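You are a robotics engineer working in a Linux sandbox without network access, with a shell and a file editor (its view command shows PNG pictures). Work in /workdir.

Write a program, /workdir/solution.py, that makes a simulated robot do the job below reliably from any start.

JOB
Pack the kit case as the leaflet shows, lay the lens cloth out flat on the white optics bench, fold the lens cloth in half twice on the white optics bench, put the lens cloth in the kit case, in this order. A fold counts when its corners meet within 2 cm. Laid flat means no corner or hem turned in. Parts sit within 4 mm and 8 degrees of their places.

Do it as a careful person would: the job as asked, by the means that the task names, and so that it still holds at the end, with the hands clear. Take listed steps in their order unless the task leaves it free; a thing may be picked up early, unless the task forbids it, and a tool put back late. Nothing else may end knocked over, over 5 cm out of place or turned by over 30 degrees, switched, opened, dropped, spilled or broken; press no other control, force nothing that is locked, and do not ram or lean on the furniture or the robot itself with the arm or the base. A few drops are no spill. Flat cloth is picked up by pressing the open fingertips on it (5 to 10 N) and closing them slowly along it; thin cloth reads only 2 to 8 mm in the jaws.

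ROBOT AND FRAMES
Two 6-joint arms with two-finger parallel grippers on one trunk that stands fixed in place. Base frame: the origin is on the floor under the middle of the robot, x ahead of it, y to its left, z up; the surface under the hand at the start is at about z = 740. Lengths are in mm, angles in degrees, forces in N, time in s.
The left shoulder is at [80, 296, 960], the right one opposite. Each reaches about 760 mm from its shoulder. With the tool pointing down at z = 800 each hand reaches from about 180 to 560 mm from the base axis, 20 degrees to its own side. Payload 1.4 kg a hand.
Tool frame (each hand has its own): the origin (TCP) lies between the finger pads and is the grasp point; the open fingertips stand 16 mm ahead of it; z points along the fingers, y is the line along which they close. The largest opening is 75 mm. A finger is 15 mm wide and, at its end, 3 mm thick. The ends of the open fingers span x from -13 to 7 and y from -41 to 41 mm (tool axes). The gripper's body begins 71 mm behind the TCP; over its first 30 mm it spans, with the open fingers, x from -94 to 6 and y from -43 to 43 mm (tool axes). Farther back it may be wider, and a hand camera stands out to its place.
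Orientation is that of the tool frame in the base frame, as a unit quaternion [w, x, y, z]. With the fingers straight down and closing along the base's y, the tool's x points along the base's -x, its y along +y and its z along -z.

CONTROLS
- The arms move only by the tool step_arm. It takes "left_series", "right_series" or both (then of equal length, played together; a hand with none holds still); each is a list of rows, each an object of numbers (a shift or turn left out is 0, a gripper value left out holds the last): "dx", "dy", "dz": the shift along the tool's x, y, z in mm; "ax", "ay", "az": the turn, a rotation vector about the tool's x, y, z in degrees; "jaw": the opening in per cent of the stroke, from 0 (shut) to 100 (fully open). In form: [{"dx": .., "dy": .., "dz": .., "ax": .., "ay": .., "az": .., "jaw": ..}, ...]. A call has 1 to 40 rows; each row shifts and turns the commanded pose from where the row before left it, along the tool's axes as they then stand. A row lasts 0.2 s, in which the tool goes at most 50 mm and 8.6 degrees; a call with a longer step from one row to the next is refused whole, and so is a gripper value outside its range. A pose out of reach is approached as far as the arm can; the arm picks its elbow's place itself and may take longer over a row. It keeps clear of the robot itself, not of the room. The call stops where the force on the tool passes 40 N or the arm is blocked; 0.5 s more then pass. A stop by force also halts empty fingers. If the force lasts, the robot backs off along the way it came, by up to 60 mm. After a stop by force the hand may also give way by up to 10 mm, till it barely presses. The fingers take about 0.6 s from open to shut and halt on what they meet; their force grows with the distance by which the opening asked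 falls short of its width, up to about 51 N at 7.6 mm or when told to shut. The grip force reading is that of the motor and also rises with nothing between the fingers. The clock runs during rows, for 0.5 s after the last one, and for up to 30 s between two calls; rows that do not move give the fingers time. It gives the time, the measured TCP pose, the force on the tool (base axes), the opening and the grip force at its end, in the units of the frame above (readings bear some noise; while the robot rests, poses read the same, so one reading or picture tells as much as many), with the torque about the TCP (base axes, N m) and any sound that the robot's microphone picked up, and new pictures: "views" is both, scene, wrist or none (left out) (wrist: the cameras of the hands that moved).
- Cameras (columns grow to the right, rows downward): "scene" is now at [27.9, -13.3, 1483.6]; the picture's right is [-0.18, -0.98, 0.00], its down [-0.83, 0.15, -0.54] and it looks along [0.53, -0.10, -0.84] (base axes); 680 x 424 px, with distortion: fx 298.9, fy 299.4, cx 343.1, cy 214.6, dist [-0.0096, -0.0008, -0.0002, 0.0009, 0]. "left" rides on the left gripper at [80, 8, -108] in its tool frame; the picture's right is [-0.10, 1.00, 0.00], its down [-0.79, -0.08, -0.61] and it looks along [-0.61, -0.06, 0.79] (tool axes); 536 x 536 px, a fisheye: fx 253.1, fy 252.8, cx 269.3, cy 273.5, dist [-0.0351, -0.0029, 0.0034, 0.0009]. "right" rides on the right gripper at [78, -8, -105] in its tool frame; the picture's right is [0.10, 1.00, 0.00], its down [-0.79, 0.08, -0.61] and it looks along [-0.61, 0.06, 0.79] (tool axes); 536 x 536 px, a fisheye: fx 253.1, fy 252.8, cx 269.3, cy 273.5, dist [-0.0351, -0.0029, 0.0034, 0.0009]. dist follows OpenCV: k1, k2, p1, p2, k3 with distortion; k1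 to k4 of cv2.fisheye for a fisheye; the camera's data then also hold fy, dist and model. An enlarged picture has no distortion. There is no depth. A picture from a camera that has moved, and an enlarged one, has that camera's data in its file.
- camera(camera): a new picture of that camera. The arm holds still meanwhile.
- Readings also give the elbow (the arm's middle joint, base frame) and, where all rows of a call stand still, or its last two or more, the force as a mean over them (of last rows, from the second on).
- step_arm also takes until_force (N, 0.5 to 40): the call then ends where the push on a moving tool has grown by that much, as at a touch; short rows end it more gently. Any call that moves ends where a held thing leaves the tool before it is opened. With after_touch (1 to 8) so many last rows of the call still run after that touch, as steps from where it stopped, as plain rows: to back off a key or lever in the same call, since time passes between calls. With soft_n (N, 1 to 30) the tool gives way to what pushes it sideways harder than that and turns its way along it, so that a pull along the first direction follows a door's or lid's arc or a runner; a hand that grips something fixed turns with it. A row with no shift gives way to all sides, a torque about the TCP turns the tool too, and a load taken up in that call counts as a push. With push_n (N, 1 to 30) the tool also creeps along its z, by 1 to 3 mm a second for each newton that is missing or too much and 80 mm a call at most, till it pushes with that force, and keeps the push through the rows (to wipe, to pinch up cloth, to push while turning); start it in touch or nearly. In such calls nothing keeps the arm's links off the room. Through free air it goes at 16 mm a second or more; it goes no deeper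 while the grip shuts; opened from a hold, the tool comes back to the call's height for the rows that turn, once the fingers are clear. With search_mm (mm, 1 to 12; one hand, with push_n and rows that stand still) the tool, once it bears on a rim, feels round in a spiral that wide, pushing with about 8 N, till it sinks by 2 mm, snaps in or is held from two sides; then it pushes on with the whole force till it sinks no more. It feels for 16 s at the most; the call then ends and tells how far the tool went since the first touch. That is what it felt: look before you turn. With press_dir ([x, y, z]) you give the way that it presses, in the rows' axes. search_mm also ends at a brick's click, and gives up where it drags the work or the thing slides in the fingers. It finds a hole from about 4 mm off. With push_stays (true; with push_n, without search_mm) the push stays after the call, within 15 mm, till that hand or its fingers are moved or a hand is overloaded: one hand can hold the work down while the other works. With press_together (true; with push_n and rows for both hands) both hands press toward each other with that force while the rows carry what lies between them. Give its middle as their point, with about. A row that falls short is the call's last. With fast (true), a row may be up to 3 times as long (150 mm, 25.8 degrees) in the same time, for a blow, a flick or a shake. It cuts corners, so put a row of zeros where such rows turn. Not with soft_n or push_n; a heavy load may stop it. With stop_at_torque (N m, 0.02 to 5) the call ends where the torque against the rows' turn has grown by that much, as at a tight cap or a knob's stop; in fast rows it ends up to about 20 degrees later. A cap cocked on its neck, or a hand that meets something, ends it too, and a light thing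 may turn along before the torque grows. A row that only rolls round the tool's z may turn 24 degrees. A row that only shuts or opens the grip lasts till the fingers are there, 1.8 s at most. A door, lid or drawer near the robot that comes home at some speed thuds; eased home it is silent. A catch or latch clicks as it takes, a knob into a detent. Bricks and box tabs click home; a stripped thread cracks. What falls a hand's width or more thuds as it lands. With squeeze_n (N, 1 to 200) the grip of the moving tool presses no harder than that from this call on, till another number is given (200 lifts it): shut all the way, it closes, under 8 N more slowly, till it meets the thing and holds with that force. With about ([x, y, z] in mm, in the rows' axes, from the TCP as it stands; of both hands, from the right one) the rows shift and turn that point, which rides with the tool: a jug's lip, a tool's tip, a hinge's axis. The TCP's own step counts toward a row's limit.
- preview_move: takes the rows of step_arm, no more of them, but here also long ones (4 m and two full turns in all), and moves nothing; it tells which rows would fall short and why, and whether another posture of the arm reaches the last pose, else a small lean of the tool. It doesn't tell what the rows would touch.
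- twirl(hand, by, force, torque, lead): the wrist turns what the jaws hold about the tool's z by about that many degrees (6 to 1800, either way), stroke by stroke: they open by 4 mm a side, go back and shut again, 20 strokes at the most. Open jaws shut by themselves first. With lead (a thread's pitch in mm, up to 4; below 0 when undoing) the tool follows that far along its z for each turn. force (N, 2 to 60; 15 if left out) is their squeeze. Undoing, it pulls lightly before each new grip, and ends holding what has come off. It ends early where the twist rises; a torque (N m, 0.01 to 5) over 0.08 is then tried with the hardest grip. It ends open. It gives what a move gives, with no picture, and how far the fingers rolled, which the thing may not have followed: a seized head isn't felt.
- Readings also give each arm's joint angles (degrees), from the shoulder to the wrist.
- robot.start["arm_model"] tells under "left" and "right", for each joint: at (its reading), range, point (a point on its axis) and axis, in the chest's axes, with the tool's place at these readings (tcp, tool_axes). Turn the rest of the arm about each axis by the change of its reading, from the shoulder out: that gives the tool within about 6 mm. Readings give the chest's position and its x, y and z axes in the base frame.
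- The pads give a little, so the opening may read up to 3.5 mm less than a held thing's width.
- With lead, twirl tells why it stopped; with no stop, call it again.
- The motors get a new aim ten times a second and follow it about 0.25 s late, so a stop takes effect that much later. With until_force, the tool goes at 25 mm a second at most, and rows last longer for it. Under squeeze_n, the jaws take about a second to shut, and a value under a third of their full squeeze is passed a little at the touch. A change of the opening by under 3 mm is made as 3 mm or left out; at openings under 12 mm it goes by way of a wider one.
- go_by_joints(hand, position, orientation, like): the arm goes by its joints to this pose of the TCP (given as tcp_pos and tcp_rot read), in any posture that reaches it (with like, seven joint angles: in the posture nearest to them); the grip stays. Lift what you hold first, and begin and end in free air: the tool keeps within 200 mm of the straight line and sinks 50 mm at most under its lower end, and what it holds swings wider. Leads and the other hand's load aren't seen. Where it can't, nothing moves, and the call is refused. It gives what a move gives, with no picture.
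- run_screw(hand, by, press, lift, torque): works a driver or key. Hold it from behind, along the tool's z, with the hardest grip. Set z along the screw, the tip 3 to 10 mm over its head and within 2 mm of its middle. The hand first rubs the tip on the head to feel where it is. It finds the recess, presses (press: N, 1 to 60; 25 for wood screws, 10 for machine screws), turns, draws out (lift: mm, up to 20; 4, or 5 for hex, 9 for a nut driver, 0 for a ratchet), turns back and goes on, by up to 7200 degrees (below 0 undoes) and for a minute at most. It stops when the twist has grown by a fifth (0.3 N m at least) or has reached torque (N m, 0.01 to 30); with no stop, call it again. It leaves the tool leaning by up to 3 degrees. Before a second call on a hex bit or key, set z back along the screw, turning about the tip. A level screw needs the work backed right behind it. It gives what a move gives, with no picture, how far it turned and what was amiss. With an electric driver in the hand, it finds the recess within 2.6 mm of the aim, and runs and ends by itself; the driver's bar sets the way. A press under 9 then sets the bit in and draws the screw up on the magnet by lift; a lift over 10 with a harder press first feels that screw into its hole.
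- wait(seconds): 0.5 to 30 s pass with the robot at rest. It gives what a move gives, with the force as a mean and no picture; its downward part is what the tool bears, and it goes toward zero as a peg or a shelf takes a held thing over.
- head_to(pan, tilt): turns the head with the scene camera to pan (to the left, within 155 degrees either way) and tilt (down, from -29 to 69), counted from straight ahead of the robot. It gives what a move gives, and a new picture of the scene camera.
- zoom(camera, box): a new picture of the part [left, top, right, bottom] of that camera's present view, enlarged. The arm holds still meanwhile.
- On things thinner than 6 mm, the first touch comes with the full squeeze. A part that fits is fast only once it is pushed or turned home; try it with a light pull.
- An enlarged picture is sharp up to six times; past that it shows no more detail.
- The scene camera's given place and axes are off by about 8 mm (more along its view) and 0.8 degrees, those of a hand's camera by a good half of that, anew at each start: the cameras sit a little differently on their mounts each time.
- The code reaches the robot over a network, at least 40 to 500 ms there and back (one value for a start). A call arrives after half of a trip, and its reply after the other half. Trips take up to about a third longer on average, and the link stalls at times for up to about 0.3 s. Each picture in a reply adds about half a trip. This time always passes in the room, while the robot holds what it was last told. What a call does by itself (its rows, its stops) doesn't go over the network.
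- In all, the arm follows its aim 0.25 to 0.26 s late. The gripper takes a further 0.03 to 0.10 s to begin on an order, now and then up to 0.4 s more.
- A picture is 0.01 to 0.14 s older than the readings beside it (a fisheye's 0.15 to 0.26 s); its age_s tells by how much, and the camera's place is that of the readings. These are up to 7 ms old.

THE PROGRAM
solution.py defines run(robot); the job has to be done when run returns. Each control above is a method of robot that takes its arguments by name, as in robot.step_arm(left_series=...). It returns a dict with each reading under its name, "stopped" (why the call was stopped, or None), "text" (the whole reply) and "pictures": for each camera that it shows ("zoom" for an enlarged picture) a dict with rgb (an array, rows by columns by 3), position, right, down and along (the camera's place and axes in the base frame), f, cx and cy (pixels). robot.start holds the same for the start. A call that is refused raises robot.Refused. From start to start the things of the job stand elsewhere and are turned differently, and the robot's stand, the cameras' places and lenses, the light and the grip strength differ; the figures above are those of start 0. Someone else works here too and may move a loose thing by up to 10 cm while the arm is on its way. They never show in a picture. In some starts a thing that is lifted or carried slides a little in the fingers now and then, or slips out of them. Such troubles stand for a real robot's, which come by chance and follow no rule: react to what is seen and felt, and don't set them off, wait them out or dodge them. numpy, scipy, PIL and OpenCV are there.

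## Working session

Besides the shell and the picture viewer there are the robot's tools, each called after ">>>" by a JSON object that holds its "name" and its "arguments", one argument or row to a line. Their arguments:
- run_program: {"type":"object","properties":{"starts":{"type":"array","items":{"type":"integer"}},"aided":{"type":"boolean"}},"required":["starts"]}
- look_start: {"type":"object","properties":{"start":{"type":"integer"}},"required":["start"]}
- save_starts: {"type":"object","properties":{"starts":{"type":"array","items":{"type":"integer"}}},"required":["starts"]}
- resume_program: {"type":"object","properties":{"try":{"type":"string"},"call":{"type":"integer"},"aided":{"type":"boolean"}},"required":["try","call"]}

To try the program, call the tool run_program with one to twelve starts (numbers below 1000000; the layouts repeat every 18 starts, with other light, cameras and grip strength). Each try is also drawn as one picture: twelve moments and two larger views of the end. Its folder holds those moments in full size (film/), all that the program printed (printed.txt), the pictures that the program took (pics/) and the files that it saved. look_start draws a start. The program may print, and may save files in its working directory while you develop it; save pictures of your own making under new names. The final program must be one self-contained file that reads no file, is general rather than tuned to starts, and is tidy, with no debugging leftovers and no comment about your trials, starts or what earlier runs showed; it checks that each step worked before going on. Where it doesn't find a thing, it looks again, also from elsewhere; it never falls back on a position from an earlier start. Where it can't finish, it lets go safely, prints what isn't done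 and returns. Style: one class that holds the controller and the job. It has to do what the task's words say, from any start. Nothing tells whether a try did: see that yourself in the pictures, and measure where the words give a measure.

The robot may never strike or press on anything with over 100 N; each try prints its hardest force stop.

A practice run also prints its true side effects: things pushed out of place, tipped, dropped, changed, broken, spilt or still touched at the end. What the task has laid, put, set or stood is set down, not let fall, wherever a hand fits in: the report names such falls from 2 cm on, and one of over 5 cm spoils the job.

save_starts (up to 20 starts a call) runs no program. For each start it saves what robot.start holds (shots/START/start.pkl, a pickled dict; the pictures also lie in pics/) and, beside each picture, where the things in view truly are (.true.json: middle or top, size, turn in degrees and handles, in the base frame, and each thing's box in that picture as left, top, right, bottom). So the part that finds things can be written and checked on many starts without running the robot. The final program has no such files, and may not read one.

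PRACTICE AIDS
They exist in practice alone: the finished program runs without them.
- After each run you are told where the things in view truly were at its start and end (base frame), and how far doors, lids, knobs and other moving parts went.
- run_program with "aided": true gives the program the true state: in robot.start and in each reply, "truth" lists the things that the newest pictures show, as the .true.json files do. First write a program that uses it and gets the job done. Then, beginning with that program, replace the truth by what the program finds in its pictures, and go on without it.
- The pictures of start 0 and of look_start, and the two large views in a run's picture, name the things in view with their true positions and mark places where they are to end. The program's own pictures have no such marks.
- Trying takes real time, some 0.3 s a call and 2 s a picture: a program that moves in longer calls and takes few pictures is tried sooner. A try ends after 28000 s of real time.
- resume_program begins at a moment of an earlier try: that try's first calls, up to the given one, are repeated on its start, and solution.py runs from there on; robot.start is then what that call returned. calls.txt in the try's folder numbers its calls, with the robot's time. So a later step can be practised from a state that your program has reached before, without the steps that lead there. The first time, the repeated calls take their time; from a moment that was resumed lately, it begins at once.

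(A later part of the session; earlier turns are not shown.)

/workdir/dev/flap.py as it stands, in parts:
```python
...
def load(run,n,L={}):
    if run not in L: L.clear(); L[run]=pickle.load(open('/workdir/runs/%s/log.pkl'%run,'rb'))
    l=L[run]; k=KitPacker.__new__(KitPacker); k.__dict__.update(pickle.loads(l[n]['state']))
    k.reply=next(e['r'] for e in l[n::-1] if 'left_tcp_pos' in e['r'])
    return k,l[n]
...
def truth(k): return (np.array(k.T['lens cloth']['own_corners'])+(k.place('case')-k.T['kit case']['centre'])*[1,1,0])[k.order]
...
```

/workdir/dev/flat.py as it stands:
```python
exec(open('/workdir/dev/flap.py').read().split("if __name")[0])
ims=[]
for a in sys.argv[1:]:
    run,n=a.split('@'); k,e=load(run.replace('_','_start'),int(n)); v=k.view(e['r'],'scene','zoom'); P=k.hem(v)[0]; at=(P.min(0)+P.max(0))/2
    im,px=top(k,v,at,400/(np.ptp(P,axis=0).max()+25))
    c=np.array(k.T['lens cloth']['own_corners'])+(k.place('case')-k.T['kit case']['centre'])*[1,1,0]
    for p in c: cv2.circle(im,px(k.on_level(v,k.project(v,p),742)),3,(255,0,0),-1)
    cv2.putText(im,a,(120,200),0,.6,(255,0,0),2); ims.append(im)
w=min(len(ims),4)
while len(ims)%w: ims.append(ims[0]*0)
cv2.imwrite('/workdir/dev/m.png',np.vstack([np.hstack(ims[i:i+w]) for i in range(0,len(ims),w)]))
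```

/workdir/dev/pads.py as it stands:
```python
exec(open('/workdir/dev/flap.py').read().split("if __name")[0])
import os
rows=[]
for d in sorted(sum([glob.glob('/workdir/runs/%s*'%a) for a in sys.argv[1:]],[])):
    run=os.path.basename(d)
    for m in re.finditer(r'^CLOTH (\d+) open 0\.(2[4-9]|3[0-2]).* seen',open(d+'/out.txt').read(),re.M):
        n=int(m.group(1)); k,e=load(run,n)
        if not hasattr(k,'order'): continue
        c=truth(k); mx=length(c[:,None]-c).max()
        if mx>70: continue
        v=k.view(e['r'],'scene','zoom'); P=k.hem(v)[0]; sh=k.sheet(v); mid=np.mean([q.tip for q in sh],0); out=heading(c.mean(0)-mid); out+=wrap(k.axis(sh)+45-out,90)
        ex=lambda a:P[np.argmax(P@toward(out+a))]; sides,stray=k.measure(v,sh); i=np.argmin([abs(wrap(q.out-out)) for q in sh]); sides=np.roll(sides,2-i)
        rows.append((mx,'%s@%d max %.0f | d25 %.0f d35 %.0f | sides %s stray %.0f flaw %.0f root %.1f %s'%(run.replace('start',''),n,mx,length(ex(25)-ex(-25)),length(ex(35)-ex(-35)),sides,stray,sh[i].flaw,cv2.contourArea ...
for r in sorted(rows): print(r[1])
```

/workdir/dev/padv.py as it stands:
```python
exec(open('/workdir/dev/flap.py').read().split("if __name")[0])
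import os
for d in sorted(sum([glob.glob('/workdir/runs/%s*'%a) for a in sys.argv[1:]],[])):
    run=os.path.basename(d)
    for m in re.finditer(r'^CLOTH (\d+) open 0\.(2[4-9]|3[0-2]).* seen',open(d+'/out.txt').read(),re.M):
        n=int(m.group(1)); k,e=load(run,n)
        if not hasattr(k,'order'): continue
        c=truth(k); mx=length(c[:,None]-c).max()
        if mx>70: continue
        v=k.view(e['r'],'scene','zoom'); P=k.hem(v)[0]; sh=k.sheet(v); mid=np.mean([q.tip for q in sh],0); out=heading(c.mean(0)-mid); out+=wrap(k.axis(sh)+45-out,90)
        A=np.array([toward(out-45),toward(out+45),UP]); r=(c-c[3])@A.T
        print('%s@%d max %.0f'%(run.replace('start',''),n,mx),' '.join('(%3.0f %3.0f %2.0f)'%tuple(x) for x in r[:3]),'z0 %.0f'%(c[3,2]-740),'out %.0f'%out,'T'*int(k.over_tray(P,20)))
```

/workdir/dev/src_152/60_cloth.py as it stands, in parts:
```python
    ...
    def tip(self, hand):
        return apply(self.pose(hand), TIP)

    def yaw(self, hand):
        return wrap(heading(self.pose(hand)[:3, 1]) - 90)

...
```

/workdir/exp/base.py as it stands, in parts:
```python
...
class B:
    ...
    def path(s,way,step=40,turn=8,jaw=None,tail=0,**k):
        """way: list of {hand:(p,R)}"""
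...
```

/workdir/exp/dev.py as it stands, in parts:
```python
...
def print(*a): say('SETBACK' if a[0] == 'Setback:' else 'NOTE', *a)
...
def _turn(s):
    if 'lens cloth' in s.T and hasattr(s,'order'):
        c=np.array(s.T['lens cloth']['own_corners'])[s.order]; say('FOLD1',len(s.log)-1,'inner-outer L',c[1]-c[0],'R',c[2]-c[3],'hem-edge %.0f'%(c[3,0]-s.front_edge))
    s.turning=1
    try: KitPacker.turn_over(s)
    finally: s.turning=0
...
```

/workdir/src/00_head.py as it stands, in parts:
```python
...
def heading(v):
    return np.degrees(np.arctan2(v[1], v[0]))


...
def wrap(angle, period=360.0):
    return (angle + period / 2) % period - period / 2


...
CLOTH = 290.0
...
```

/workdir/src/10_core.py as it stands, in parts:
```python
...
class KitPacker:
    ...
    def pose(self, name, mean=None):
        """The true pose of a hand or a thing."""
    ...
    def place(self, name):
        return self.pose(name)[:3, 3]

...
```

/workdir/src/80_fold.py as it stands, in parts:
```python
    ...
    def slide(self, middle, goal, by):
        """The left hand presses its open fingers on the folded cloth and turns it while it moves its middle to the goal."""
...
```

>>> {"name": "run_program", "arguments": {
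  "starts": [102,103,104,105,106,107,108,109,110,111,112,113],
  "aided": true
}}

```text
start 102: the program ran to its end; ended at 684 s after 304 calls; force stops 0; side effects: none; picture: runs/153_start102/film.png
truly, at the start (base frame, mm): vision camera middle [489.0, -26.0, 765.0], turned -128.0 degrees; camera lens middle [555.0, -95.0, 765.0], turned 78.0 degrees; dust cap middle [390.0, -163.0, 748.0], turned 20.0 degrees; lens cap middle [545.0, -181.0, 748.0], turned -34.0 degrees; lens cloth middle [534.0, 214.0, 762.0], its own corners [[513.0, 278.0, 741.0], [562.0, 211.0, 741.0], [588.0, 81.0, 741.0], [501.0, 222.0, 774.0]], 21% lying open; white optics bench top [605.0, -30.0, 740.0], turned -90.0 degrees; kit case top [460.0, -355.0, 744.0], turned -90.0 degrees; kit case middle [498.0, -355.0, 757.0], turned -90.0 degrees
truly, at the end (base frame, mm): vision camera middle [606.0, -302.0, 769.0], turned 180.0 degrees; camera lens middle [606.0, -409.0, 769.0], turned 46.0 degrees; dust cap middle [606.0, -302.0, 798.0], turned 5.0 degrees; lens cap middle [607.0, -409.0, 797.0], turned -64.0 degrees; lens cloth middle [464.0, -348.0, 748.0], its own corners [[501.0, -254.0, 763.0], [503.0, -256.0, 748.0], [502.0, -268.0, 761.0], [494.0, -265.0, 761.0]], 27% lying open; white optics bench top [605.0, -30.0, 740.0], turned -90.0 degrees; kit case top [460.0, -355.0, 744.0], turned -90.0 degrees; kit case middle [498.0, -355.0, 757.0], turned -90.0 degrees

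start 103: the program ran to its end; ended at 569 s after 245 calls; force stops 0; side effects: none; picture: runs/153_start103/film.png
truly, at the start (base frame, mm): vision camera middle [451.0, -237.0, 765.0], turned -73.0 degrees; camera lens middle [380.0, -245.0, 765.0], turned -162.0 degrees; dust cap middle [465.0, -158.0, 748.0], turned 168.0 degrees; lens cap middle [382.0, -180.0, 748.0], turned 158.0 degrees; lens cloth middle [371.0, 186.0, 755.0], its own corners [[369.0, 250.0, 741.0], [405.0, 178.0, 741.0], [428.0, 51.0, 741.0], [263.0, 132.0, 741.0]], 29% lying open; white optics bench top [505.0, -80.0, 740.0], turned -90.0 degrees; kit case top [360.0, -405.0, 744.0], turned -90.0 degrees; kit case middle [398.0, -405.0, 757.0], turned -90.0 degrees
truly, at the end (base frame, mm): vision camera middle [506.0, -351.0, 769.0], turned -90.0 degrees; camera lens middle [506.0, -459.0, 769.0], turned 170.0 degrees; dust cap middle [506.0, -351.0, 799.0], turned 155.0 degrees; lens cap middle [506.0, -459.0, 796.0], turned 129.0 degrees; lens cloth middle [375.0, -416.0, 748.0], its own corners [[433.0, -331.0, 751.0], [420.0, -338.0, 757.0], [428.0, -347.0, 756.0], [437.0, -331.0, 745.0]], 27% lying open; white optics bench top [505.0, -80.0, 740.0], turned -90.0 degrees; kit case top [360.0, -405.0, 744.0], turned -90.0 degrees; kit case middle [398.0, -405.0, 757.0], turned -90.0 degrees; bearing cap middle [440.0, 825.0, 748.0], turned -98.0 degrees; thumb nut middle [520.0, 765.0, 749.0], turned -90.0 degrees

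start 104: the program ran to its end; ended at 825 s after 323 calls; force stops 1, the hardest at 42 N; side effects: none; picture: runs/153_start104/film.png
truly, at the start (base frame, mm): vision camera middle [523.0, -86.0, 765.0], turned 155.0 degrees; camera lens middle [534.0, -165.0, 765.0], turned -27.0 degrees; dust cap middle [274.0, -60.0, 748.0], turned -130.0 degrees; lens cap middle [441.0, -71.0, 748.0], turned 48.0 degrees; lens cloth middle [413.0, 240.0, 760.0], its own corners [[402.0, 304.0, 741.0], [445.0, 234.0, 741.0], [469.0, 115.0, 741.0], [396.0, 145.0, 755.0]], 21% lying open; white optics bench top [505.0, -30.0, 740.0], turned -90.0 degrees; kit case top [360.0, -355.0, 744.0], turned -90.0 degrees; kit case middle [398.0, -355.0, 757.0], turned -90.0 degrees; leaflet middle [685.0, -63.0, 873.0], turned -90.0 degrees
truly, at the end (base frame, mm): vision camera middle [506.0, -302.0, 769.0], turned 0.0 degrees; camera lens middle [505.0, -409.0, 769.0], turned -50.0 degrees; dust cap middle [506.0, -302.0, 798.0], turned -173.0 degrees; lens cap middle [505.0, -409.0, 796.0], turned 3.0 degrees; lens cloth middle [377.0, -370.0, 749.0], its own corners [[432.0, -287.0, 758.0], [429.0, -298.0, 753.0], [436.0, -294.0, 763.0], [431.0, -300.0, 757.0]], 26% lying open; white optics bench top [505.0, -30.0, 740.0], turned -90.0 degrees; kit case top [360.0, -355.0, 744.0], turned -90.0 degrees; kit case middle [398.0, -355.0, 757.0], turned -90.0 degrees

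start 105: the program ran to its end; ended at 477 s after 214 calls; force stops 0; side effects: none; picture: runs/153_start105/film.png
truly, at the start (base frame, mm): vision camera middle [571.0, -282.0, 765.0], turned 108.0 degrees; camera lens middle [369.0, -237.0, 765.0], turned -18.0 degrees; dust cap middle [468.0, -131.0, 748.0], turned -14.0 degrees; lens cap middle [464.0, -246.0, 748.0], turned 96.0 degrees; lens cloth middle [450.0, 204.0, 761.0], its own corners [[442.0, 261.0, 741.0], [477.0, 195.0, 741.0], [499.0, 77.0, 741.0], [413.0, 171.0, 755.0]], 19% lying open; white optics bench top [505.0, -130.0, 740.0], turned -90.0 degrees; kit case top [360.0, -455.0, 744.0], turned -90.0 degrees; kit case middle [398.0, -455.0, 757.0], turned -90.0 degrees
truly, at the end (base frame, mm): vision camera middle [506.0, -402.0, 769.0], turned 90.0 degrees; camera lens middle [506.0, -509.0, 769.0], turned -63.0 degrees; dust cap middle [506.0, -402.0, 798.0], turned -44.0 degrees; lens cap middle [506.0, -509.0, 796.0], turned 67.0 degrees; lens cloth middle [358.0, -454.0, 748.0], its own corners [[400.0, -364.0, 745.0], [399.0, -369.0, 756.0], [391.0, -361.0, 748.0], [399.0, -365.0, 747.0]], 26% lying open; white optics bench top [505.0, -130.0, 740.0], turned -90.0 degrees; kit case top [360.0, -455.0, 744.0], turned -90.0 degrees; kit case middle [398.0, -455.0, 757.0], turned -90.0 degrees; small carriage middle [345.0, 810.0, 767.0], turned -98.0 degrees; bearing cap middle [440.0, 775.0, 748.0], turned -98.0 degrees; thumb nut middle [520.0, 715.0, 749.0], turned -90.0 degrees; thumb nut middle [520.0, 775.0, 749.0], turned -90.0 degrees

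start 106: the program ran to its end; ended at 763 s after 311 calls; force stops 0; side effects: none; picture: runs/153_start106/film.png
truly, at the start (base frame, mm): vision camera middle [501.0, -34.0, 765.0], turned 82.0 degrees; camera lens middle [541.0, 19.0, 765.0], turned -179.0 degrees; dust cap middle [417.0, -28.0, 748.0], turned -109.0 degrees; lens cap middle [355.0, -81.0, 748.0], turned 161.0 degrees; lens cloth middle [556.0, 366.0, 761.0], its own corners [[543.0, 429.0, 741.0], [580.0, 357.0, 741.0], [588.0, 234.0, 741.0], [608.0, 293.0, 762.0]], 20% lying open; white optics bench top [605.0, 70.0, 740.0], turned -90.0 degrees; kit case top [460.0, -255.0, 744.0], turned -90.0 degrees; kit case middle [498.0, -255.0, 757.0], turned -90.0 degrees; leaflet middle [706.0, 94.0, 873.0], turned -87.0 degrees
truly, at the end (base frame, mm): vision camera middle [606.0, -201.0, 769.0], turned 89.0 degrees; camera lens middle [605.0, -308.0, 769.0], turned 147.0 degrees; dust cap middle [606.0, -201.0, 799.0], turned -139.0 degrees; lens cap middle [605.0, -308.0, 796.0], turned 131.0 degrees; lens cloth middle [450.0, -242.0, 748.0], its own corners [[477.0, -151.0, 759.0], [479.0, -149.0, 754.0], [476.0, -149.0, 758.0], [470.0, -150.0, 756.0]], 26% lying open; white optics bench top [605.0, 70.0, 740.0], turned -90.0 degrees; kit case top [460.0, -255.0, 744.0], turned -90.0 degrees

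start 107: the program ran to its end; ended at 586 s after 272 calls; force stops 0; side effects: none; picture: runs/153_start107/film.png
truly, at the start (base frame, mm): vision camera middle [545.0, -197.0, 765.0], turned 39.0 degrees; camera lens middle [503.0, -135.0, 765.0], turned 13.0 degrees; dust cap middle [436.0, -202.0, 748.0], turned 13.0 degrees; lens cap middle [320.0, -110.0, 748.0], turned 53.0 degrees; lens cloth middle [442.0, 260.0, 759.0], its own corners [[397.0, 316.0, 741.0], [458.0, 250.0, 741.0], [526.0, 161.0, 741.0], [479.0, 295.0, 741.0]], 22% lying open; white optics bench top [555.0, -80.0, 740.0], turned -90.0 degrees; kit case top [410.0, -405.0, 744.0], turned -90.0 degrees; kit case middle [448.0, -405.0, 757.0], turned -90.0 degrees; leaflet middle [730.0, -37.0, 873.0], turned -99.0 degrees
truly, at the end (base frame, mm): vision camera middle [556.0, -352.0, 769.0], turned 1.0 degrees; camera lens middle [556.0, -459.0, 769.0], turned -21.0 degrees; dust cap middle [556.0, -352.0, 798.0], turned -8.0 degrees; lens cap middle [556.0, -459.0, 796.0], turned -6.0 degrees; lens cloth middle [403.0, -395.0, 748.0], its own corners [[430.0, -301.0, 751.0], [432.0, -299.0, 751.0], [427.0, -304.0, 762.0], [423.0, -304.0, 750.0]], 27% lying open; white optics bench top [555.0, -80.0, 740.0], turned -90.0 degrees; kit case top [410.0, -405.0, 744.0], turned -90.0 degrees; kit case middle [448.0, -405.0, 757.0], turned -90.0 degrees; small carriage middle [395.0, 860.0, 767.0], turned -98.0 degrees

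start 108: the program ran to its end; ended at 580 s after 244 calls; force stops 0; side effects: none; picture: runs/153_start108/film.png
truly, at the start (base frame, mm): vision camera middle [560.0, 79.0, 765.0], turned -160.0 degrees; camera lens middle [351.0, 141.0, 765.0], turned 131.0 degrees; dust cap middle [464.0, 131.0, 748.0], turned 33.0 degrees; lens cap middle [443.0, -41.0, 748.0], turned -111.0 degrees; lens cloth middle [498.0, 399.0, 759.0], its own corners [[455.0, 454.0, 741.0], [518.0, 403.0, 741.0], [588.0, 308.0, 741.0], [580.0, 405.0, 742.0]], 20% lying open; white optics bench top [555.0, 120.0, 740.0], turned -90.0 degrees; kit case top [410.0, -205.0, 744.0], turned -90.0 degrees; kit case middle [448.0, -205.0, 757.0], turned -90.0 degrees
truly, at the end (base frame, mm): vision camera middle [557.0, -152.0, 769.0], turned 180.0 degrees; camera lens middle [556.0, -258.0, 769.0], turned 71.0 degrees; dust cap middle [557.0, -152.0, 798.0], turned 7.0 degrees; lens cap middle [556.0, -258.0, 796.0], turned -170.0 degrees; lens cloth middle [406.0, -189.0, 748.0], its own corners [[439.0, -99.0, 757.0], [443.0, -99.0, 752.0], [443.0, -106.0, 767.0], [433.0, -100.0, 754.0]], 26% lying open; white optics bench top [555.0, 120.0, 740.0], turned -90.0 degrees; kit case top [410.0, -205.0, 744.0], turned -90.0 degrees

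start 109: the program ran to its end; ended at 943 s after 420 calls; force stops 0; side effects: lens cloth is still touched; picture: runs/153_start109/film.png
truly, at the start (base frame, mm): vision camera middle [482.0, -136.0, 765.0], turned 140.0 degrees; camera lens middle [545.0, -20.0, 765.0], turned -37.0 degrees; dust cap middle [380.0, -102.0, 748.0], turned 70.0 degrees; lens cap middle [686.0, -204.0, 748.0], turned 78.0 degrees; lens cloth middle [482.0, 329.0, 760.0], its own corners [[452.0, 390.0, 741.0], [506.0, 338.0, 747.0], [555.0, 216.0, 741.0], [546.0, 269.0, 744.0]], 21% lying open; white optics bench top [605.0, -30.0, 740.0], turned -90.0 degrees; kit case top [460.0, -355.0, 744.0], turned -90.0 degrees; kit case middle [498.0, -355.0, 757.0], turned -90.0 degrees; leaflet middle [737.0, 77.0, 873.0], turned -85.0 degrees
truly, at the end (base frame, mm): vision camera middle [607.0, -302.0, 769.0], turned 90.0 degrees; camera lens middle [606.0, -409.0, 769.0], turned -82.0 degrees; dust cap middle [607.0, -302.0, 798.0], turned 40.0 degrees; lens cap middle [606.0, -409.0, 796.0], turned 63.0 degrees; lens cloth middle [393.0, 90.0, 754.0], its own corners [[287.0, 89.0, 745.0], [346.0, 0.0, 741.0], [341.0, -4.0, 744.0], [294.0, 88.0, 744.0]], 32% lying open; white optics bench top [605.0, -30.0, 740.0], turned -90.0 degrees; kit case top [460.0, -355.0, 744.0], turned -90.0 degrees; leaflet middle [737.0, 77.0, 873.0], turned -85.0 degrees; kit case middle [498.0, -355.0, 757.0], turned -90.0 degrees

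start 110: the program ran to its end; ended at 990 s after 420 calls; force stops 0; side effects: none; picture: runs/153_start110/film.png
truly, at the start (base frame, mm): vision camera middle [576.0, -184.0, 765.0], turned -124.0 degrees; camera lens middle [466.0, -75.0, 765.0], turned 121.0 degrees; dust cap middle [387.0, -229.0, 748.0], turned 40.0 degrees; lens cap middle [566.0, -73.0, 748.0], turned -89.0 degrees; lens cloth middle [431.0, 240.0, 763.0], its own corners [[408.0, 292.0, 741.0], [462.0, 242.0, 741.0], [488.0, 109.0, 741.0], [409.0, 245.0, 786.0]], 20% lying open; white optics bench top [555.0, -80.0, 740.0], turned -90.0 degrees; kit case top [410.0, -405.0, 744.0], turned -90.0 degrees; kit case middle [448.0, -405.0, 757.0], turned -90.0 degrees; leaflet middle [758.0, -183.0, 873.0], turned -89.0 degrees
truly, at the end (base frame, mm): vision camera middle [557.0, -351.0, 769.0], turned 180.0 degrees; camera lens middle [555.0, -459.0, 769.0], turned 75.0 degrees; dust cap middle [557.0, -351.0, 798.0], turned 22.0 degrees; lens cap middle [555.0, -459.0, 796.0], turned -135.0 degrees; lens cloth middle [401.0, 20.0, 744.0], its own corners [[301.0, 16.0, 744.0], [307.0, 36.0, 749.0], [306.0, 18.0, 741.0], [302.0, 16.0, 743.0]], 28% lying open; white optics bench top [555.0, -80.0, 740.0], turned -90.0 degrees; kit case top [410.0, -405.0, 744.0], turned -90.0 degrees; kit case middle [448.0, -405.0, 757.0], turned -90.0 degrees; leaflet middle [758.0, -183.0, 873.0], turned -89.0 degrees

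start 111: the program ran to its end; ended at 518 s after 225 calls; force stops 0; side effects: none; picture: runs/153_start111/film.png
truly, at the start (base frame, mm): vision camera middle [490.0, -162.0, 765.0], turned -165.0 degrees; camera lens middle [558.0, -208.0, 765.0], turned -121.0 degrees; dust cap middle [407.0, -228.0, 748.0], turned -48.0 degrees; lens cap middle [318.0, -38.0, 748.0], turned -152.0 degrees; lens cloth middle [425.0, 165.0, 761.0], its own corners [[428.0, 253.0, 741.0], [430.0, 167.0, 741.0], [432.0, 23.0, 741.0], [465.0, 186.0, 772.0]], 20% lying open; white optics bench top [555.0, -80.0, 740.0], turned -90.0 degrees; kit case top [410.0, -405.0, 744.0], turned -90.0 degrees; kit case middle [448.0, -405.0, 757.0], turned -90.0 degrees; leaflet middle [721.0, -88.0, 873.0], turned -94.0 degrees
truly, at the end (base frame, mm): vision camera middle [556.0, -352.0, 769.0], turned -180.0 degrees; camera lens middle [556.0, -459.0, 769.0], turned -152.0 degrees; dust cap middle [556.0, -352.0, 798.0], turned -78.0 degrees; lens cap middle [556.0, -459.0, 796.0], turned 148.0 degrees; lens cloth middle [397.0, -389.0, 750.0], its own corners [[410.0, -299.0, 759.0], [427.0, -303.0, 760.0], [408.0, -299.0, 765.0], [420.0, -299.0, 764.0]], 26% lying open; white optics bench top [555.0, -80.0, 740.0], turned -90.0 degrees; kit case top [410.0, -405.0, 744.0], turned -90.0 degrees; kit case middle [448.0, -405.0, 757.0], turned -90.0 degrees; small carriage middle [395.0, 860.0, 767.0], turned -98.0 degrees

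start 112: the program ran to its end; ended at 507 s after 230 calls; force stops 0; side effects: none; picture: runs/153_start112/film.png
truly, at the start (base frame, mm): vision camera middle [477.0, -101.0, 765.0], turned 147.0 degrees; camera lens middle [536.0, 35.0, 765.0], turned -97.0 degrees; dust cap middle [482.0, 60.0, 748.0], turned -76.0 degrees; lens cap middle [574.0, -24.0, 748.0], turned 88.0 degrees; lens cloth middle [486.0, 295.0, 760.0], its own corners [[434.0, 344.0, 741.0], [494.0, 303.0, 741.0], [594.0, 205.0, 741.0], [458.0, 271.0, 774.0]], 19% lying open; white optics bench top [555.0, 70.0, 740.0], turned -90.0 degrees; kit case top [410.0, -255.0, 744.0], turned -90.0 degrees; kit case middle [448.0, -255.0, 757.0], turned -90.0 degrees; leaflet middle [749.0, 117.0, 873.0], turned -90.0 degrees
truly, at the end (base frame, mm): vision camera middle [557.0, -202.0, 769.0], turned 90.0 degrees; camera lens middle [556.0, -310.0, 769.0], turned -125.0 degrees; dust cap middle [557.0, -202.0, 798.0], turned -106.0 degrees; lens cap middle [556.0, -310.0, 796.0], turned 53.0 degrees; lens cloth middle [410.0, -270.0, 749.0], its own corners [[465.0, -186.0, 745.0], [464.0, -184.0, 747.0], [452.0, -183.0, 751.0], [464.0, -197.0, 752.0]], 26% lying open; white optics bench top [555.0, 70.0, 740.0], turned -90.0 degrees; kit case top [410.0, -255.0, 744.0], turned -90.0 degrees; kit case middle [448.0, -255.0, 757.0], turned -90.0 degrees

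start 113: the program ran to its end; ended at 1084 s after 406 calls; force stops 0; side effects: none; picture: runs/153_start113/film.png
truly, at the start (base frame, mm): vision camera middle [475.0, -211.0, 765.0], turned -106.0 degrees; camera lens middle [523.0, -100.0, 765.0], turned -37.0 degrees; dust cap middle [416.0, -83.0, 748.0], turned -168.0 degrees; lens cap middle [610.0, -145.0, 748.0], turned 8.0 degrees; lens cloth middle [503.0, 167.0, 760.0], its own corners [[509.0, 248.0, 741.0], [516.0, 155.0, 741.0], [483.0, 16.0, 741.0], [534.0, 175.0, 784.0]], 20% lying open; white optics bench top [555.0, -80.0, 740.0], turned -90.0 degrees; kit case top [410.0, -405.0, 744.0], turned -90.0 degrees; kit case middle [448.0, -405.0, 757.0], turned -90.0 degrees
truly, at the end (base frame, mm): vision camera middle [556.0, -351.0, 769.0], turned -90.0 degrees; camera lens middle [557.0, -459.0, 769.0], turned -70.0 degrees; dust cap middle [556.0, -351.0, 798.0], turned 163.0 degrees; lens cap middle [557.0, -459.0, 796.0], turned -22.0 degrees; lens cloth middle [412.0, -406.0, 749.0], its own corners [[342.0, -340.0, 745.0], [330.0, -364.0, 758.0], [323.0, -356.0, 745.0], [340.0, -350.0, 753.0]], 28% lying open; white optics bench top [555.0, -80.0, 740.0], turned -90.0 degrees; kit case top [410.0, -405.0, 744.0], turned -90.0 degrees; kit case middle [448.0, -405.0, 757.0], turned -90.0 degrees; small carriage middle [395.0, 860.0, 767.0], turned -98.0 degrees
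```

```bash
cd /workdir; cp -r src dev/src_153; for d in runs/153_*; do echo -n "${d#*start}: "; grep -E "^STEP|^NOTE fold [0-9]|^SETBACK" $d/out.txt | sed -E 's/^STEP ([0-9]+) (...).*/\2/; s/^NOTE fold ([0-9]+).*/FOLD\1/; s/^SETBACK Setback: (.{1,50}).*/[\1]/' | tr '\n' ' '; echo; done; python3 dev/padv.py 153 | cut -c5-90
```

```text
102: spr spr spr spr spr sla sla FOLD239 sli sli sto 
103: spr spr sla spr sla sla FOLD183 sli sto 
104: [the move was stopped: stopped in row 7 (right hand] [the right hand cannot grasp the camera] [the move was stopped: stopped in row 19 (right han] [the move was stopped: stopped in row 4 (right hand] [the move was stopped: out of reach] [the move was stopped: stopped in row 5 (right hand] spr sla FOLD267 sli sto 
105: spr spr sla sla FOLD158 sli sto 
106: [the camera is not where it was] spr spr sla FOLD167 spr spr sla sla FOLD255 sli sto 
107: spr spr spr spr sla sla FOLD216 sli sto 
108: [the dust cap is not where it was] spr spr spr sla FOLD190 sli sto 
109: spr FOLD137 spr spr spr [the fingers did not get hold of the cloth] spr spr sla FOLD291 spr spr spr spr sla FOLD405 
110: spr spr sla sla FOLD152 sli sli sto sto [a hand cannot get at the cloth] sto [a hand cannot get at the cloth] sto [a hand cannot get at the cloth] sto [a hand cannot get at the cloth] spr spr spr [the move was stopped: stopped in row 2 (left hand)] spr spr sla sla FOLD371 sli sli 
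111: spr spr sla FOLD171 sli sto 
112: spr spr sla FOLD157 sli sli sto 
113: [the lens or the case is not as expected] spr spr spr spr spr spr spr spr spr spr sla sla FOLD341 sli sli sto 
102@267 max 21 (  6  -2 20) ( -1  -4 16) (  4   7 19) z0 1 out -133 
102@278 max 22 (  7  -8 19) ( -1  -4 17) (  4   7 19) z0 1 out 106 
102@289 max 23 (  7 -10 19) ( -1  -6 17) (  4   6 18) z0 1 out 90 
102@304 max 18 ( -5 -11 13) (-12  -5 13) ( -1   3 15) z0 8 out 67 T
103@213 max 14 ( -2  -9  9) (-11  -4  8) ( -2   2  6) z0 1 out -132 
103@224 max 14 ( -1  -9  9) (-10  -4  8) ( -2   1  7) z0 1 out 86 
103@245 max 22 (-12 -14 11) (-18  -3 12) ( -4   1  6) z0 5 out 57 T
104@297 max 18 (  8   1  7) (  3  -1  3) ( 10  14 -4) z0 9 out -132 
104@308 max 18 (  8   2 10) (  3  -3  4) (  8  14  0) z0 9 out 87 
104@323 max 13 (  8   3 10) (  2  -2  4) (  5  10  5) z0 13 out 57 T
105@188 max 15 ( -2  -3 11) ( -7   8  2) ( -1   1  1) z0 1 out -133 
105@199 max 15 ( -1  -4 11) ( -6   7  2) ( -1  -1  2) z0 1 out 87 
105@214 max 14 ( -3  -4 11) ( -7   6  3) ( -1  -1  2) z0 5 out 67 T
106@197 max 22 ( 11   1  4) ( -4  17  4) (  1  -4  2) z0 1 out -138 
106@285 max 9 (  3  -0  4) ( -3  -2  3) (  3   4  1) z0 1 out -133 
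106@296 max 8 (  2  -3  4) ( -3  -2  3) (  2   4  1) z0 1 out 103 
106@311 max 9 ( -3  -1  5) ( -8   4  2) ( -3   1  4) z0 14 out 75 T
107@246 max 10 ( -2  -1 10) ( -8  -5  3) ( -1  -1  2) z0 1 out -132 
107@257 max 12 ( -2  -2 12) ( -6  -5  3) ( -1  -1  2) z0 1 out 89 
107@272 max 13 ( -7  -2 11) (-10   0 -1) ( -3  -1  0) z0 11 out 75 T
108@218 max 13 (  0   0 13) ( -7   0  3) (  0   5  1) z0 1 out -134 
108@229 max 13 (  0   0 13) ( -8   0  3) ( -1   5  1) z0 1 out 88 
108@244 max 17 ( -3  -6 15) (-10   3  2) ( -4   2  5) z0 12 out 69 T
109@167 max 28 (  5  -2  9) (  1  -5  0) ( -4  21 -4) z0 10 out -132 
109@319 max 40 ( 24 -13  1) (  4 -25 -8) (-10   8 -5) z0 9 out -133 
110@180 max 16 (  2   2  9) ( -6  14  1) ( -1   3  1) z0 1 out -135 
110@191 max 18 (  1  -2  7) ( -6  14  1) ( -1   4  2) z0 1 out 116 
110@202 max 19 (  2  -3  7) ( -5  13  1) ( -1   3  2) z0 1 out 102 
110@217 max 17 ( -3   9  8) ( -7  15  0) (  0   2  2) z0 5 out 45 T
110@221 max 17 ( -3   9  8) ( -7  15  0) (  0   2  2) z0 5 out 45 T
110@225 max 17 ( -3   9  8) ( -7  15  0) (  0   2  2) z0 5 out 46 T
110@229 max 17 ( -3   9  8) ( -7  15  0) (  0   2  2) z0 5 out 46 T
110@233 max 17 ( -3   9  8) ( -7  15  0) (  0   2  2) z0 5 out 46 T
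110@401 max 15 ( 10  -5  8) (  2   6  3) (  1   5  2) z0 1 out -138 
110@412 max 22 ( 12 -13  8) (  2   6  3) (  1   4  2) z0 1 out 143 
111@199 max 23 ( 17 -14  6) (  9   4  6) ( 17  -4  0) z0 1 out -132 
111@210 max 22 ( 17 -14  4) ( 10   3  6) ( 17  -4  0) z0 1 out 89 
111@225 max 20 ( 13 -12  1) ( -2   1  6) (  9  -5  5) z0 19 out 74 T
112@187 max 11 (  0  -3  6) ( -4   7  5) ( -1   3  1) z0 1 out -137 
112@198 max 21 (  3 -14  7) ( -3   6  5) ( -0   3  2) z0 1 out 109 
112@209 max 22 (  2 -15  8) ( -3   6  5) (  0   3  1) z0 1 out 99 
112@230 max 18 ( -4 -10  7) (-12   6  6) ( -0   2  2) z0 5 out 60 T
113@369 max 22 ( -1  -4 15) ( -4  13  1) ( -2   0  7) z0 2 out -134 
113@380 max 22 ( -1  -4 16) ( -3  13  2) ( -2  -1  7) z0 2 out 143 
113@391 max 22 ( -1  -3 16) ( -3  13  2) ( -2  -1  7) z0 2 out 180 
113@406 max 30 (-21  16 13) (-12  22  0) ( -9   4  8) z0 5 out 146 T
```

```bash
cd /workdir && cat > dev/slide.py <<'E'
exec(open('/workdir/dev/flap.py').read().split("if __name")[0])
import os
for d in sorted(sum([glob.glob('/workdir/runs/%s*'%a) for a in sys.argv[1:]],[])):
    run=os.path.basename(d); t=open(d+'/out.txt').read()
    for m in re.finditer(r'^STEP (\d+) slide.*?^CLOTH (\d+)',t,re.M|re.S):
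        n,n2=int(m.group(1)),int(m.group(2)); K=[load(run,i)[0] for i in range(n,n2+1)]
        def o(k): c=truth(k); mid=np.array(k.T['lens cloth']['centre'])+(k.place('case')-k.T['kit case']['centre'])*[1,1,0]; return heading(c.mean(0)-mid),mid
        (o0,m0),(o1,m1)=o(K[0]),o(K[-1]); a,b=K[3],K[4]
        roll=lambda k:np.degrees(np.arcsin(k.pose('left')[2,1])); tq=lambda k:np.array(k.reply['left_wrist_torque'])@k.pose('left')[:3,0]
        print(run[9:],n,'pad %4.0f hand %4.0f'%(wrap(o1-o0),wrap(b.yaw('left')-a.yaw('left'))),'move',(b.tip('left')-a.tip('left'))[:2],'lag',((m1-m0)-(b.tip('left')-a.tip('left')))[:2],'F %.0f %.0f'%tuple(k.reply['left_contact_force'][2] for k in (a,b)),'z %.0f %.0f'%(a.tip('left')[2]-740,b.tip('left')[2]-740),'roll %.1f %.1f'%(roll(a),roll(b)),'tq %.2f %.2f'%(tq(a),tq(b)))
E
python3 dev/slide.py 148 153; grep -n "def press\b" -A28 src/20_motion.py; grep -n "def loaded" -A14 src/20_motion.py
```

```text
93 261 pad -138 hand -143 move [ 35. -58.] lag [ 8. 14.] F 6 6 z 2 2 roll 0.0 -0.8 tq -0.01 -0.13
96 201 pad -140 hand -143 move [ 41. -47.] lag [ 8. 11.] F 7 6 z 3 2 roll 0.3 -1.1 tq -0.09 -0.13
98 217 pad -136 hand -140 move [ 36. -18.] lag [11. 13.] F 6 5 z 2 1 roll 0.3 -0.8 tq -0.10 -0.09
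102 269 pad -120 hand -142 move [ 48. -51.] lag [ 8. 22.] F 6 5 z 2 1 roll -0.2 -1.4 tq -0.10 -0.21
102 280 pad  -15 hand  -16 move [ -2. -22.] lag [1. 4.] F 6 6 z 1 1 roll 0.1 1.1 tq -0.06 0.12
103 215 pad -141 hand -143 move [ 61. -10.] lag [10.  9.] F 9 7 z 2 2 roll -0.0 -0.6 tq -0.06 -0.12
104 299 pad -140 hand -143 move [ 60. -11.] lag [ 8. 10.] F 7 6 z 4 4 roll 0.1 -0.3 tq -0.09 -0.16
105 190 pad -140 hand -142 move [55.  1.] lag [7. 3.] F 8 7 z 3 3 roll -0.0 -0.5 tq 0.03 -0.05
106 287 pad -124 hand -141 move [ 44. -23.] lag [11. 22.] F 6 4 z 1 -0 roll 0.2 -1.8 tq -0.16 -0.21
107 248 pad -139 hand -143 move [ 58. -51.] lag [4. 6.] F 9 7 z 3 3 roll -0.0 -0.6 tq -0.08 -0.10
108 220 pad -139 hand -141 move [45. 17.] lag [13. 12.] F 6 7 z 2 2 roll 0.1 -1.2 tq -0.04 -0.21
110 182 pad -110 hand -139 move [ 45. -42.] lag [14. 23.] F 8 7 z 2 2 roll 0.1 -1.4 tq 0.02 -0.19
110 193 pad  -14 hand  -26 move [  2. -28.] lag [-3.  9.] F 8 7 z 2 2 roll 0.4 1.5 tq 0.15 0.23
110 403 pad  -80 hand -137 move [ 43. -48.] lag [-4. 45.] F 6 6 z 2 2 roll 0.1 -1.0 tq -0.00 -0.18
111 201 pad -140 hand -143 move [ 42. -49.] lag [10.  7.] F 5 7 z 3 2 roll 0.3 -1.4 tq 0.05 -0.23
112 189 pad -116 hand -138 move [ 54. -22.] lag [ 8. 24.] F 7 6 z 2 2 roll 0.1 -1.0 tq 0.04 -0.18
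112 200 pad  -10 hand  -19 move [  2. -20.] lag [-2.  8.] F 7 7 z 2 3 roll 0.4 1.2 tq 0.06 0.24
113 371 pad  -83 hand -140 move [ 49. -45.] lag [ 4. 39.] F 3 4 z -0 -1 roll 1.0 -2.2 tq 0.14 -0.20
113 382 pad   37 hand   38 move [ -6. -44.] lag [-1. -2.] F 4 4 z -2 -2 roll -0.0 1.9 tq -0.01 0.12
127:    def press(self, poses, point, forces, **options):
128-        """Hands press straight down with one force after the other; point is where, in the tool frame."""
129-        steps = {hand: [self.loaded(hand, pose, point, force) for force in forces] for hand, pose in poses.items()}
130-        return self.follow(steps, 10, **options)
131-
132-    def grip(self, hands, *openings, **options):
133-        rows = [{"jaw": opening / 0.75} for opening in openings]
134-        return self.call("step_arm", **{hand + "_series": rows for hand in hands}, **options)
135-
136-    def rise(self, hands, height, **options):
137-        """Lifts hands straight up, to this height of the TCP at the least."""
138-        return self.travel({hand: [shifted(self.pose(hand), UP * max(0, height - self.place(hand)[2]))]
139-                            for hand in hands}, **options)
140-
141-    def park(self, hands, **options):
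142-        """Takes hands out of the scene camera's sight."""
143-        spots = {hand: frame([250, 520 * SIDE[hand], 980], tool_axes(30 * SIDE[hand])) for hand in hands}
144-        paths = {hand: [shifted(self.pose(hand), UP * max(0, 870 - self.place(hand)[2])), spot]
145-                 for hand, spot in spots.items() if length(spot[:3, 3] - self.place(hand)) > 50}
146-        if paths:
147-            self.travel(paths, pace=48, **options)
120:    def loaded(self, hand, pose, point, force):
121-        """The command under which the soft arm stays in a pose while a point of its tool presses down with a force."""
122-        command = self.command_for(hand, pose)
123-        posture = joints(hand, command)
124-        _, pivots, axes = chain(hand, posture)
125-        return chain(hand, posture - force * np.cross(axes, apply(command, point) - pivots)[:, 2] / STIFFNESS)[0]
126-
127-    def press(self, poses, point, forces, **options):
128-        """Hands press straight down with one force after the other; point is where, in the tool frame."""
129-        steps = {hand: [self.loaded(hand, pose, point, force) for force in forces] for hand, pose in poses.items()}
130-        return self.follow(steps, 10, **options)
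131-
132-    def grip(self, hands, *openings, **options):
133-        rows = [{"jaw": opening / 0.75} for opening in openings]
134-        return self.call("step_arm", **{hand + "_series": rows for hand in hands}, **options)
```

```bash
cd /workdir && python3 dev/flat.py 153_102@267 153_111@199 153_113@369 153_109@167 153_109@319 153_112@198 153_113@380 153_110@217
```

```text
(no output)
```

View /workdir/dev/m.png

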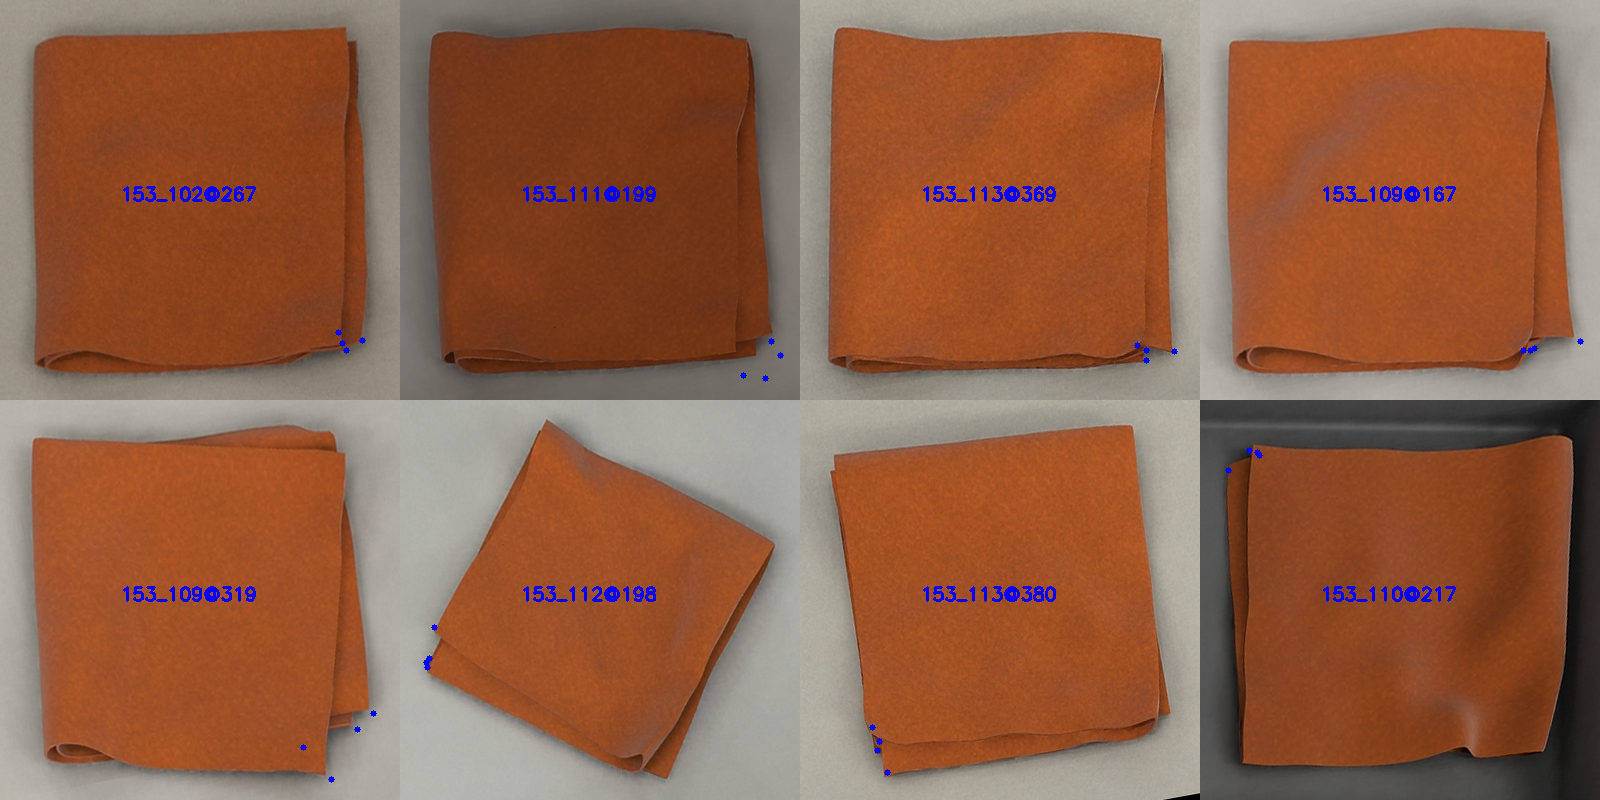

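```bash
cd /workdir && python3 dev/pads.py 153 | cut -c5-100; grep -hE "FOLD1" runs/153_*/out.txt | cut -c1-90 | sed 's/inner-outer//; s/  */ /g'; python3 dev/slant.py 153 | cut -c6-75
```

```text
106@296 max 8 | d25 2 d35 10 | sides [153. 152. 151. 148.] stray 3 flaw 3 root 149.9 
106@285 max 9 | d25 2 d35 2 | sides [152. 146. 157. 147.] stray 3 flaw 1 root 150.5 
106@311 max 9 | d25 24 d35 29 | sides [150. 149. 143. 153.] stray 5 flaw 9 root 148.9 T
107@246 max 10 | d25 2 d35 2 | sides [150. 148. 154. 149.] stray 2 flaw 2 root 149.7 
112@187 max 11 | d25 7 d35 11 | sides [153. 153. 150. 150.] stray 3 flaw 4 root 151.1 
107@257 max 12 | d25 9 d35 9 | sides [153. 151. 154. 146.] stray 4 flaw 7 root 149.4 
108@218 max 13 | d25 2 d35 2 | sides [150. 145. 152. 150.] stray 1 flaw 1 root 149.1 
108@229 max 13 | d25 11 d35 12 | sides [155. 147. 156. 150.] stray 6 flaw 6 root 150.3 
104@323 max 13 | d25 14 d35 31 | sides [159. 153. 156. 154.] stray 7 flaw 6 root 152.8 T
107@272 max 13 | d25 32 d35 35 | sides [148. 150. 150. 155.] stray 3 flaw 13 root 150.4 T
103@224 max 14 | d25 2 d35 5 | sides [149. 152. 149. 148.] stray 2 flaw 3 root 149.2 
105@214 max 14 | d25 9 d35 16 | sides [151. 162. 151. 155.] stray 3 flaw 9 root 153.0 T
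103@213 max 14 | d25 5 d35 7 | sides [148. 150. 154. 148.] stray 1 flaw 3 root 150.4 
105@188 max 15 | d25 13 d35 16 | sides [151. 151. 150. 149.] stray 1 flaw 8 root 150.3 
105@199 max 15 | d25 17 d35 18 | sides [155. 156. 151. 152.] stray 6 flaw 9 root 150.5 
110@401 max 15 | d25 16 d35 16 | sides [151. 153. 156. 149.] stray 4 flaw 9 root 151.1 
110@180 max 16 | d25 13 d35 17 | sides [154. 155. 151. 150.] stray 2 flaw 6 root 151.2 
110@217 max 17 | d25 17 d35 17 | sides [151. 168. 153. 147.] stray 5 flaw 9 root 154.1 T
110@221 max 17 | d25 17 d35 17 | sides [150. 169. 152. 147.] stray 4 flaw 9 root 154.1 T
110@225 max 17 | d25 15 d35 17 | sides [150. 167. 152. 147.] stray 4 flaw 9 root 154.1 T
110@229 max 17 | d25 15 d35 17 | sides [151. 168. 152. 147.] stray 4 flaw 8 root 154.1 T
110@233 max 17 | d25 16 d35 16 | sides [151. 168. 152. 149.] stray 4 flaw 9 root 154.2 T
108@244 max 17 | d25 33 d35 33 | sides [151. 150. 155. 151.] stray 2 flaw 11 root 150.6 T
104@297 max 18 | d25 0 d35 2 | sides [150. 141. 150. 147.] stray 3 flaw 1 root 148.6 
104@308 max 18 | d25 2 d35 16 | sides [159. 150. 156. 147.] stray 9 flaw 5 root 150.7 
110@191 max 18 | d25 21 d35 22 | sides [147. 162. 149. 152.] stray 2 flaw 9 root 151.8 
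102@304 max 18 | d25 16 d35 39 | sides [149. 155. 155. 162.] stray 3 flaw 8 root 154.8 T
112@230 max 18 | d25 2 d35 13 | sides [134. 154. 146. 149.] stray 5 flaw 3 root 146.3 T
110@202 max 19 | d25 22 d35 24 | sides [149. 162. 153. 152.] stray 3 flaw 10 root 152.2 
111@225 max 20 | d25 53 d35 55 | sides [149. 140. 143. 132.] stray 23 flaw 7 root 147.9 T
102@267 max 21 | d25 9 d35 38 | sides [154. 150. 149. 146.] stray 3 flaw 6 root 150.4 
112@198 max 21 | d25 4 d35 25 | sides [147. 149. 155. 152.] stray 4 flaw 7 root 149.4 
102@278 max 22 | d25 2 d35 23 | sides [149. 149. 156. 146.] stray 5 flaw 7 root 149.3 
113@391 max 22 | d25 2 d35 16 | sides [151. 158. 151. 151.] stray 2 flaw 5 root 152.2 
112@209 max 22 | d25 4 d35 26 | sides [148. 149. 155. 152.] stray 3 flaw 7 root 149.8 
113@380 max 22 | d25 0 d35 13 | sides [149. 160. 148. 154.] stray 1 flaw 5 root 151.9 
103@245 max 22 | d25 2 d35 3 | sides [143. 155. 152. 161.] stray 6 flaw 1 root 153.3 T
110@412 max 22 | d25 24 d35 24 | sides [147. 151. 162. 154.] stray 5 flaw 13 root 150.7 
106@197 max 22 | d25 21 d35 23 | sides [155. 162. 158. 155.] stray 4 flaw 14 root 155.3 
113@369 max 22 | d25 0 d35 16 | sides [153. 155. 151. 149.] stray 4 flaw 5 root 150.7 
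111@210 max 22 | d25 10 d35 10 | sides [153. 154. 148. 148.] stray 8 flaw 6 root 147.9 
102@289 max 23 | d25 2 d35 21 | sides [151. 149. 159. 146.] stray 5 flaw 7 root 149.9 
111@199 max 23 | d25 13 d35 13 | sides [152. 151. 148. 149.] stray 4 flaw 8 root 150.9 
109@167 max 28 | d25 30 d35 34 | sides [150. 153. 157. 145.] stray 2 flaw 14 root 151.2 
113@406 max 30 | d25 26 d35 28 | sides [156. 158. 162. 147.] stray 5 flaw 12 root 157.1 T
109@319 max 40 | d25 38 d35 40 | sides [149. 149. 167. 144.] stray 6 flaw 17 root 152.1 
FOLD1 248 L [ 1. -4. 2.] R [-10. -7. 15.] hem-edge 41
FOLD1 194 L [2. 0. 2.] R [ 1. -2. 7.] hem-edge 36
FOLD1 278 L [-2. -6. 4.] R [ -9. -13. -3.] hem-edge 40
FOLD1 169 L [-3. -6. 9.] R [1. 1. 2.] hem-edge 44
FOLD1 178 L [10. 4. 1.] R [-4. 8. 2.] hem-edge 43
FOLD1 266 L [-4. -7. 0.] R [-2. -4. 1.] hem-edge 47
FOLD1 227 L [ 4. -15. 17.] R [-1. 3. 1.] hem-edge 49
FOLD1 199 L [ 2. -9. 15.] R [ 0. -5. 1.] hem-edge 46
FOLD1 148 L [ -2. -12. 7.] R [ 3. -22. -5.] hem-edge 39
FOLD1 300 L [ 4. -15. 9.] R [ 11. -10. -2.] hem-edge 31
FOLD1 414 L [ 4. -5. 1.] R [-5. -5. 3.] hem-edge 32
FOLD1 161 L [ 0. -7. 10.] R [ 1. -2. 2.] hem-edge 34
FOLD1 382 L [ 7. -5. 14.] R [-3. -1. 3.] hem-edge 41
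FOLD1 180 L [-2. 2. 6.] R [-21. 6. 0.] hem-edge 60
FOLD1 168 L [-5. -6. 1.] R [-1. -2. 1.] hem-edge 35
FOLD1 350 L [-2. -2. 10.] R [ 5. 10. 10.] hem-edge 31
102 225 slant [ -4. -19.] -> [-10. -24.] seen 2 -4 z [5. 2.] [3. 2.] r
102 232 slant [-10. -24.] -> [-13. -26.] seen -4 -7 z [7. 2.] [5. 2.] 
103 146 slant [14. 18.] -> [4. 5.] seen 6 -13 z [5. 1.] [2. 2.] run [ 
103 169 slant [8. 5.] -> [-1. -5.] seen 5 -6 z [4. 1.] [1. 1.] run [ 1
103 176 slant [-1. -5.] -> [ -3. -12.] seen -6 -11 z [4. 2.] [3. 2.] r
104 260 slant [ -6. -14.] -> [-15. -18.] seen -2 -11 z [4. 2.] [3. 2.]
105 144 slant [ 2. 10.] -> [-4.  0.] seen 3 -7 z [3. 2.] [3. 2.] run [
105 151 slant [-4.  0.] -> [-6. -2.] seen -7 -9 z [4. 2.] [2. 2.] run 
106 160 slant [-4. -3.] -> [ -9. -10.] seen 1 -9 z [15.  2.] [2. 3.] r
106 241 slant [2. 1.] -> [ -7. -10.] seen 4 -4 z [3. 2.] [3. 3.] run [
106 248 slant [ -7. -10.] -> [ -8. -12.] seen -4 -6 z [7. 2.] [5. 3.] 
107 202 slant [-16.  -0.] -> [-18.  -6.] seen -2 -7 z [7. 2.] [2. 2.] 
107 209 slant [-18.  -6.] -> [-19.  -5.] seen -7 -7 z [5. 1.] [3. 2.] 
108 183 slant [-1. -2.] -> [ -7. -11.] seen 0 -10 z [-0.  1.] [2. 2.] 
109 284 slant [-14.  -6.] -> [-18. -16.] seen -4 -10 z [5. 2.] [6. 2.]
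109 398 slant [-10. -23.] -> [-16. -28.] seen -3 -10 z [3. 1.] [3. 2.]
110 138 slant [1. 3.] -> [-9. -6.] seen 8 -6 z [1. 3.] [1. 2.] run [ 1
110 145 slant [-9. -6.] -> [-12.  -6.] seen -6 -9 z [6. 2.] [-0.  2.] 
110 357 slant [-9. -7.] -> [-18. -12.] seen 4 -5 z [6. 1.] [3. 2.] run
110 364 slant [-18. -12.] -> [-18. -15.] seen -5 -10 z [6. 2.] [1. 3.]
111 164 slant [1. 6.] -> [-12.  -7.] seen 7 -13 z [6. 1.] [0. 2.] run 
112 150 slant [ 0. -2.] -> [-4. -7.] seen -1 -10 z [2. 3.] [-0.  2.] r
113 327 slant [ 8. 10.] -> [5. 9.] seen -0 -3 z [6. 2.] [-0.  2.] run 
113 334 slant [5. 9.] -> [5. 9.] seen -3 -3 z [6. 5.] [1. 2.] run [11.
```

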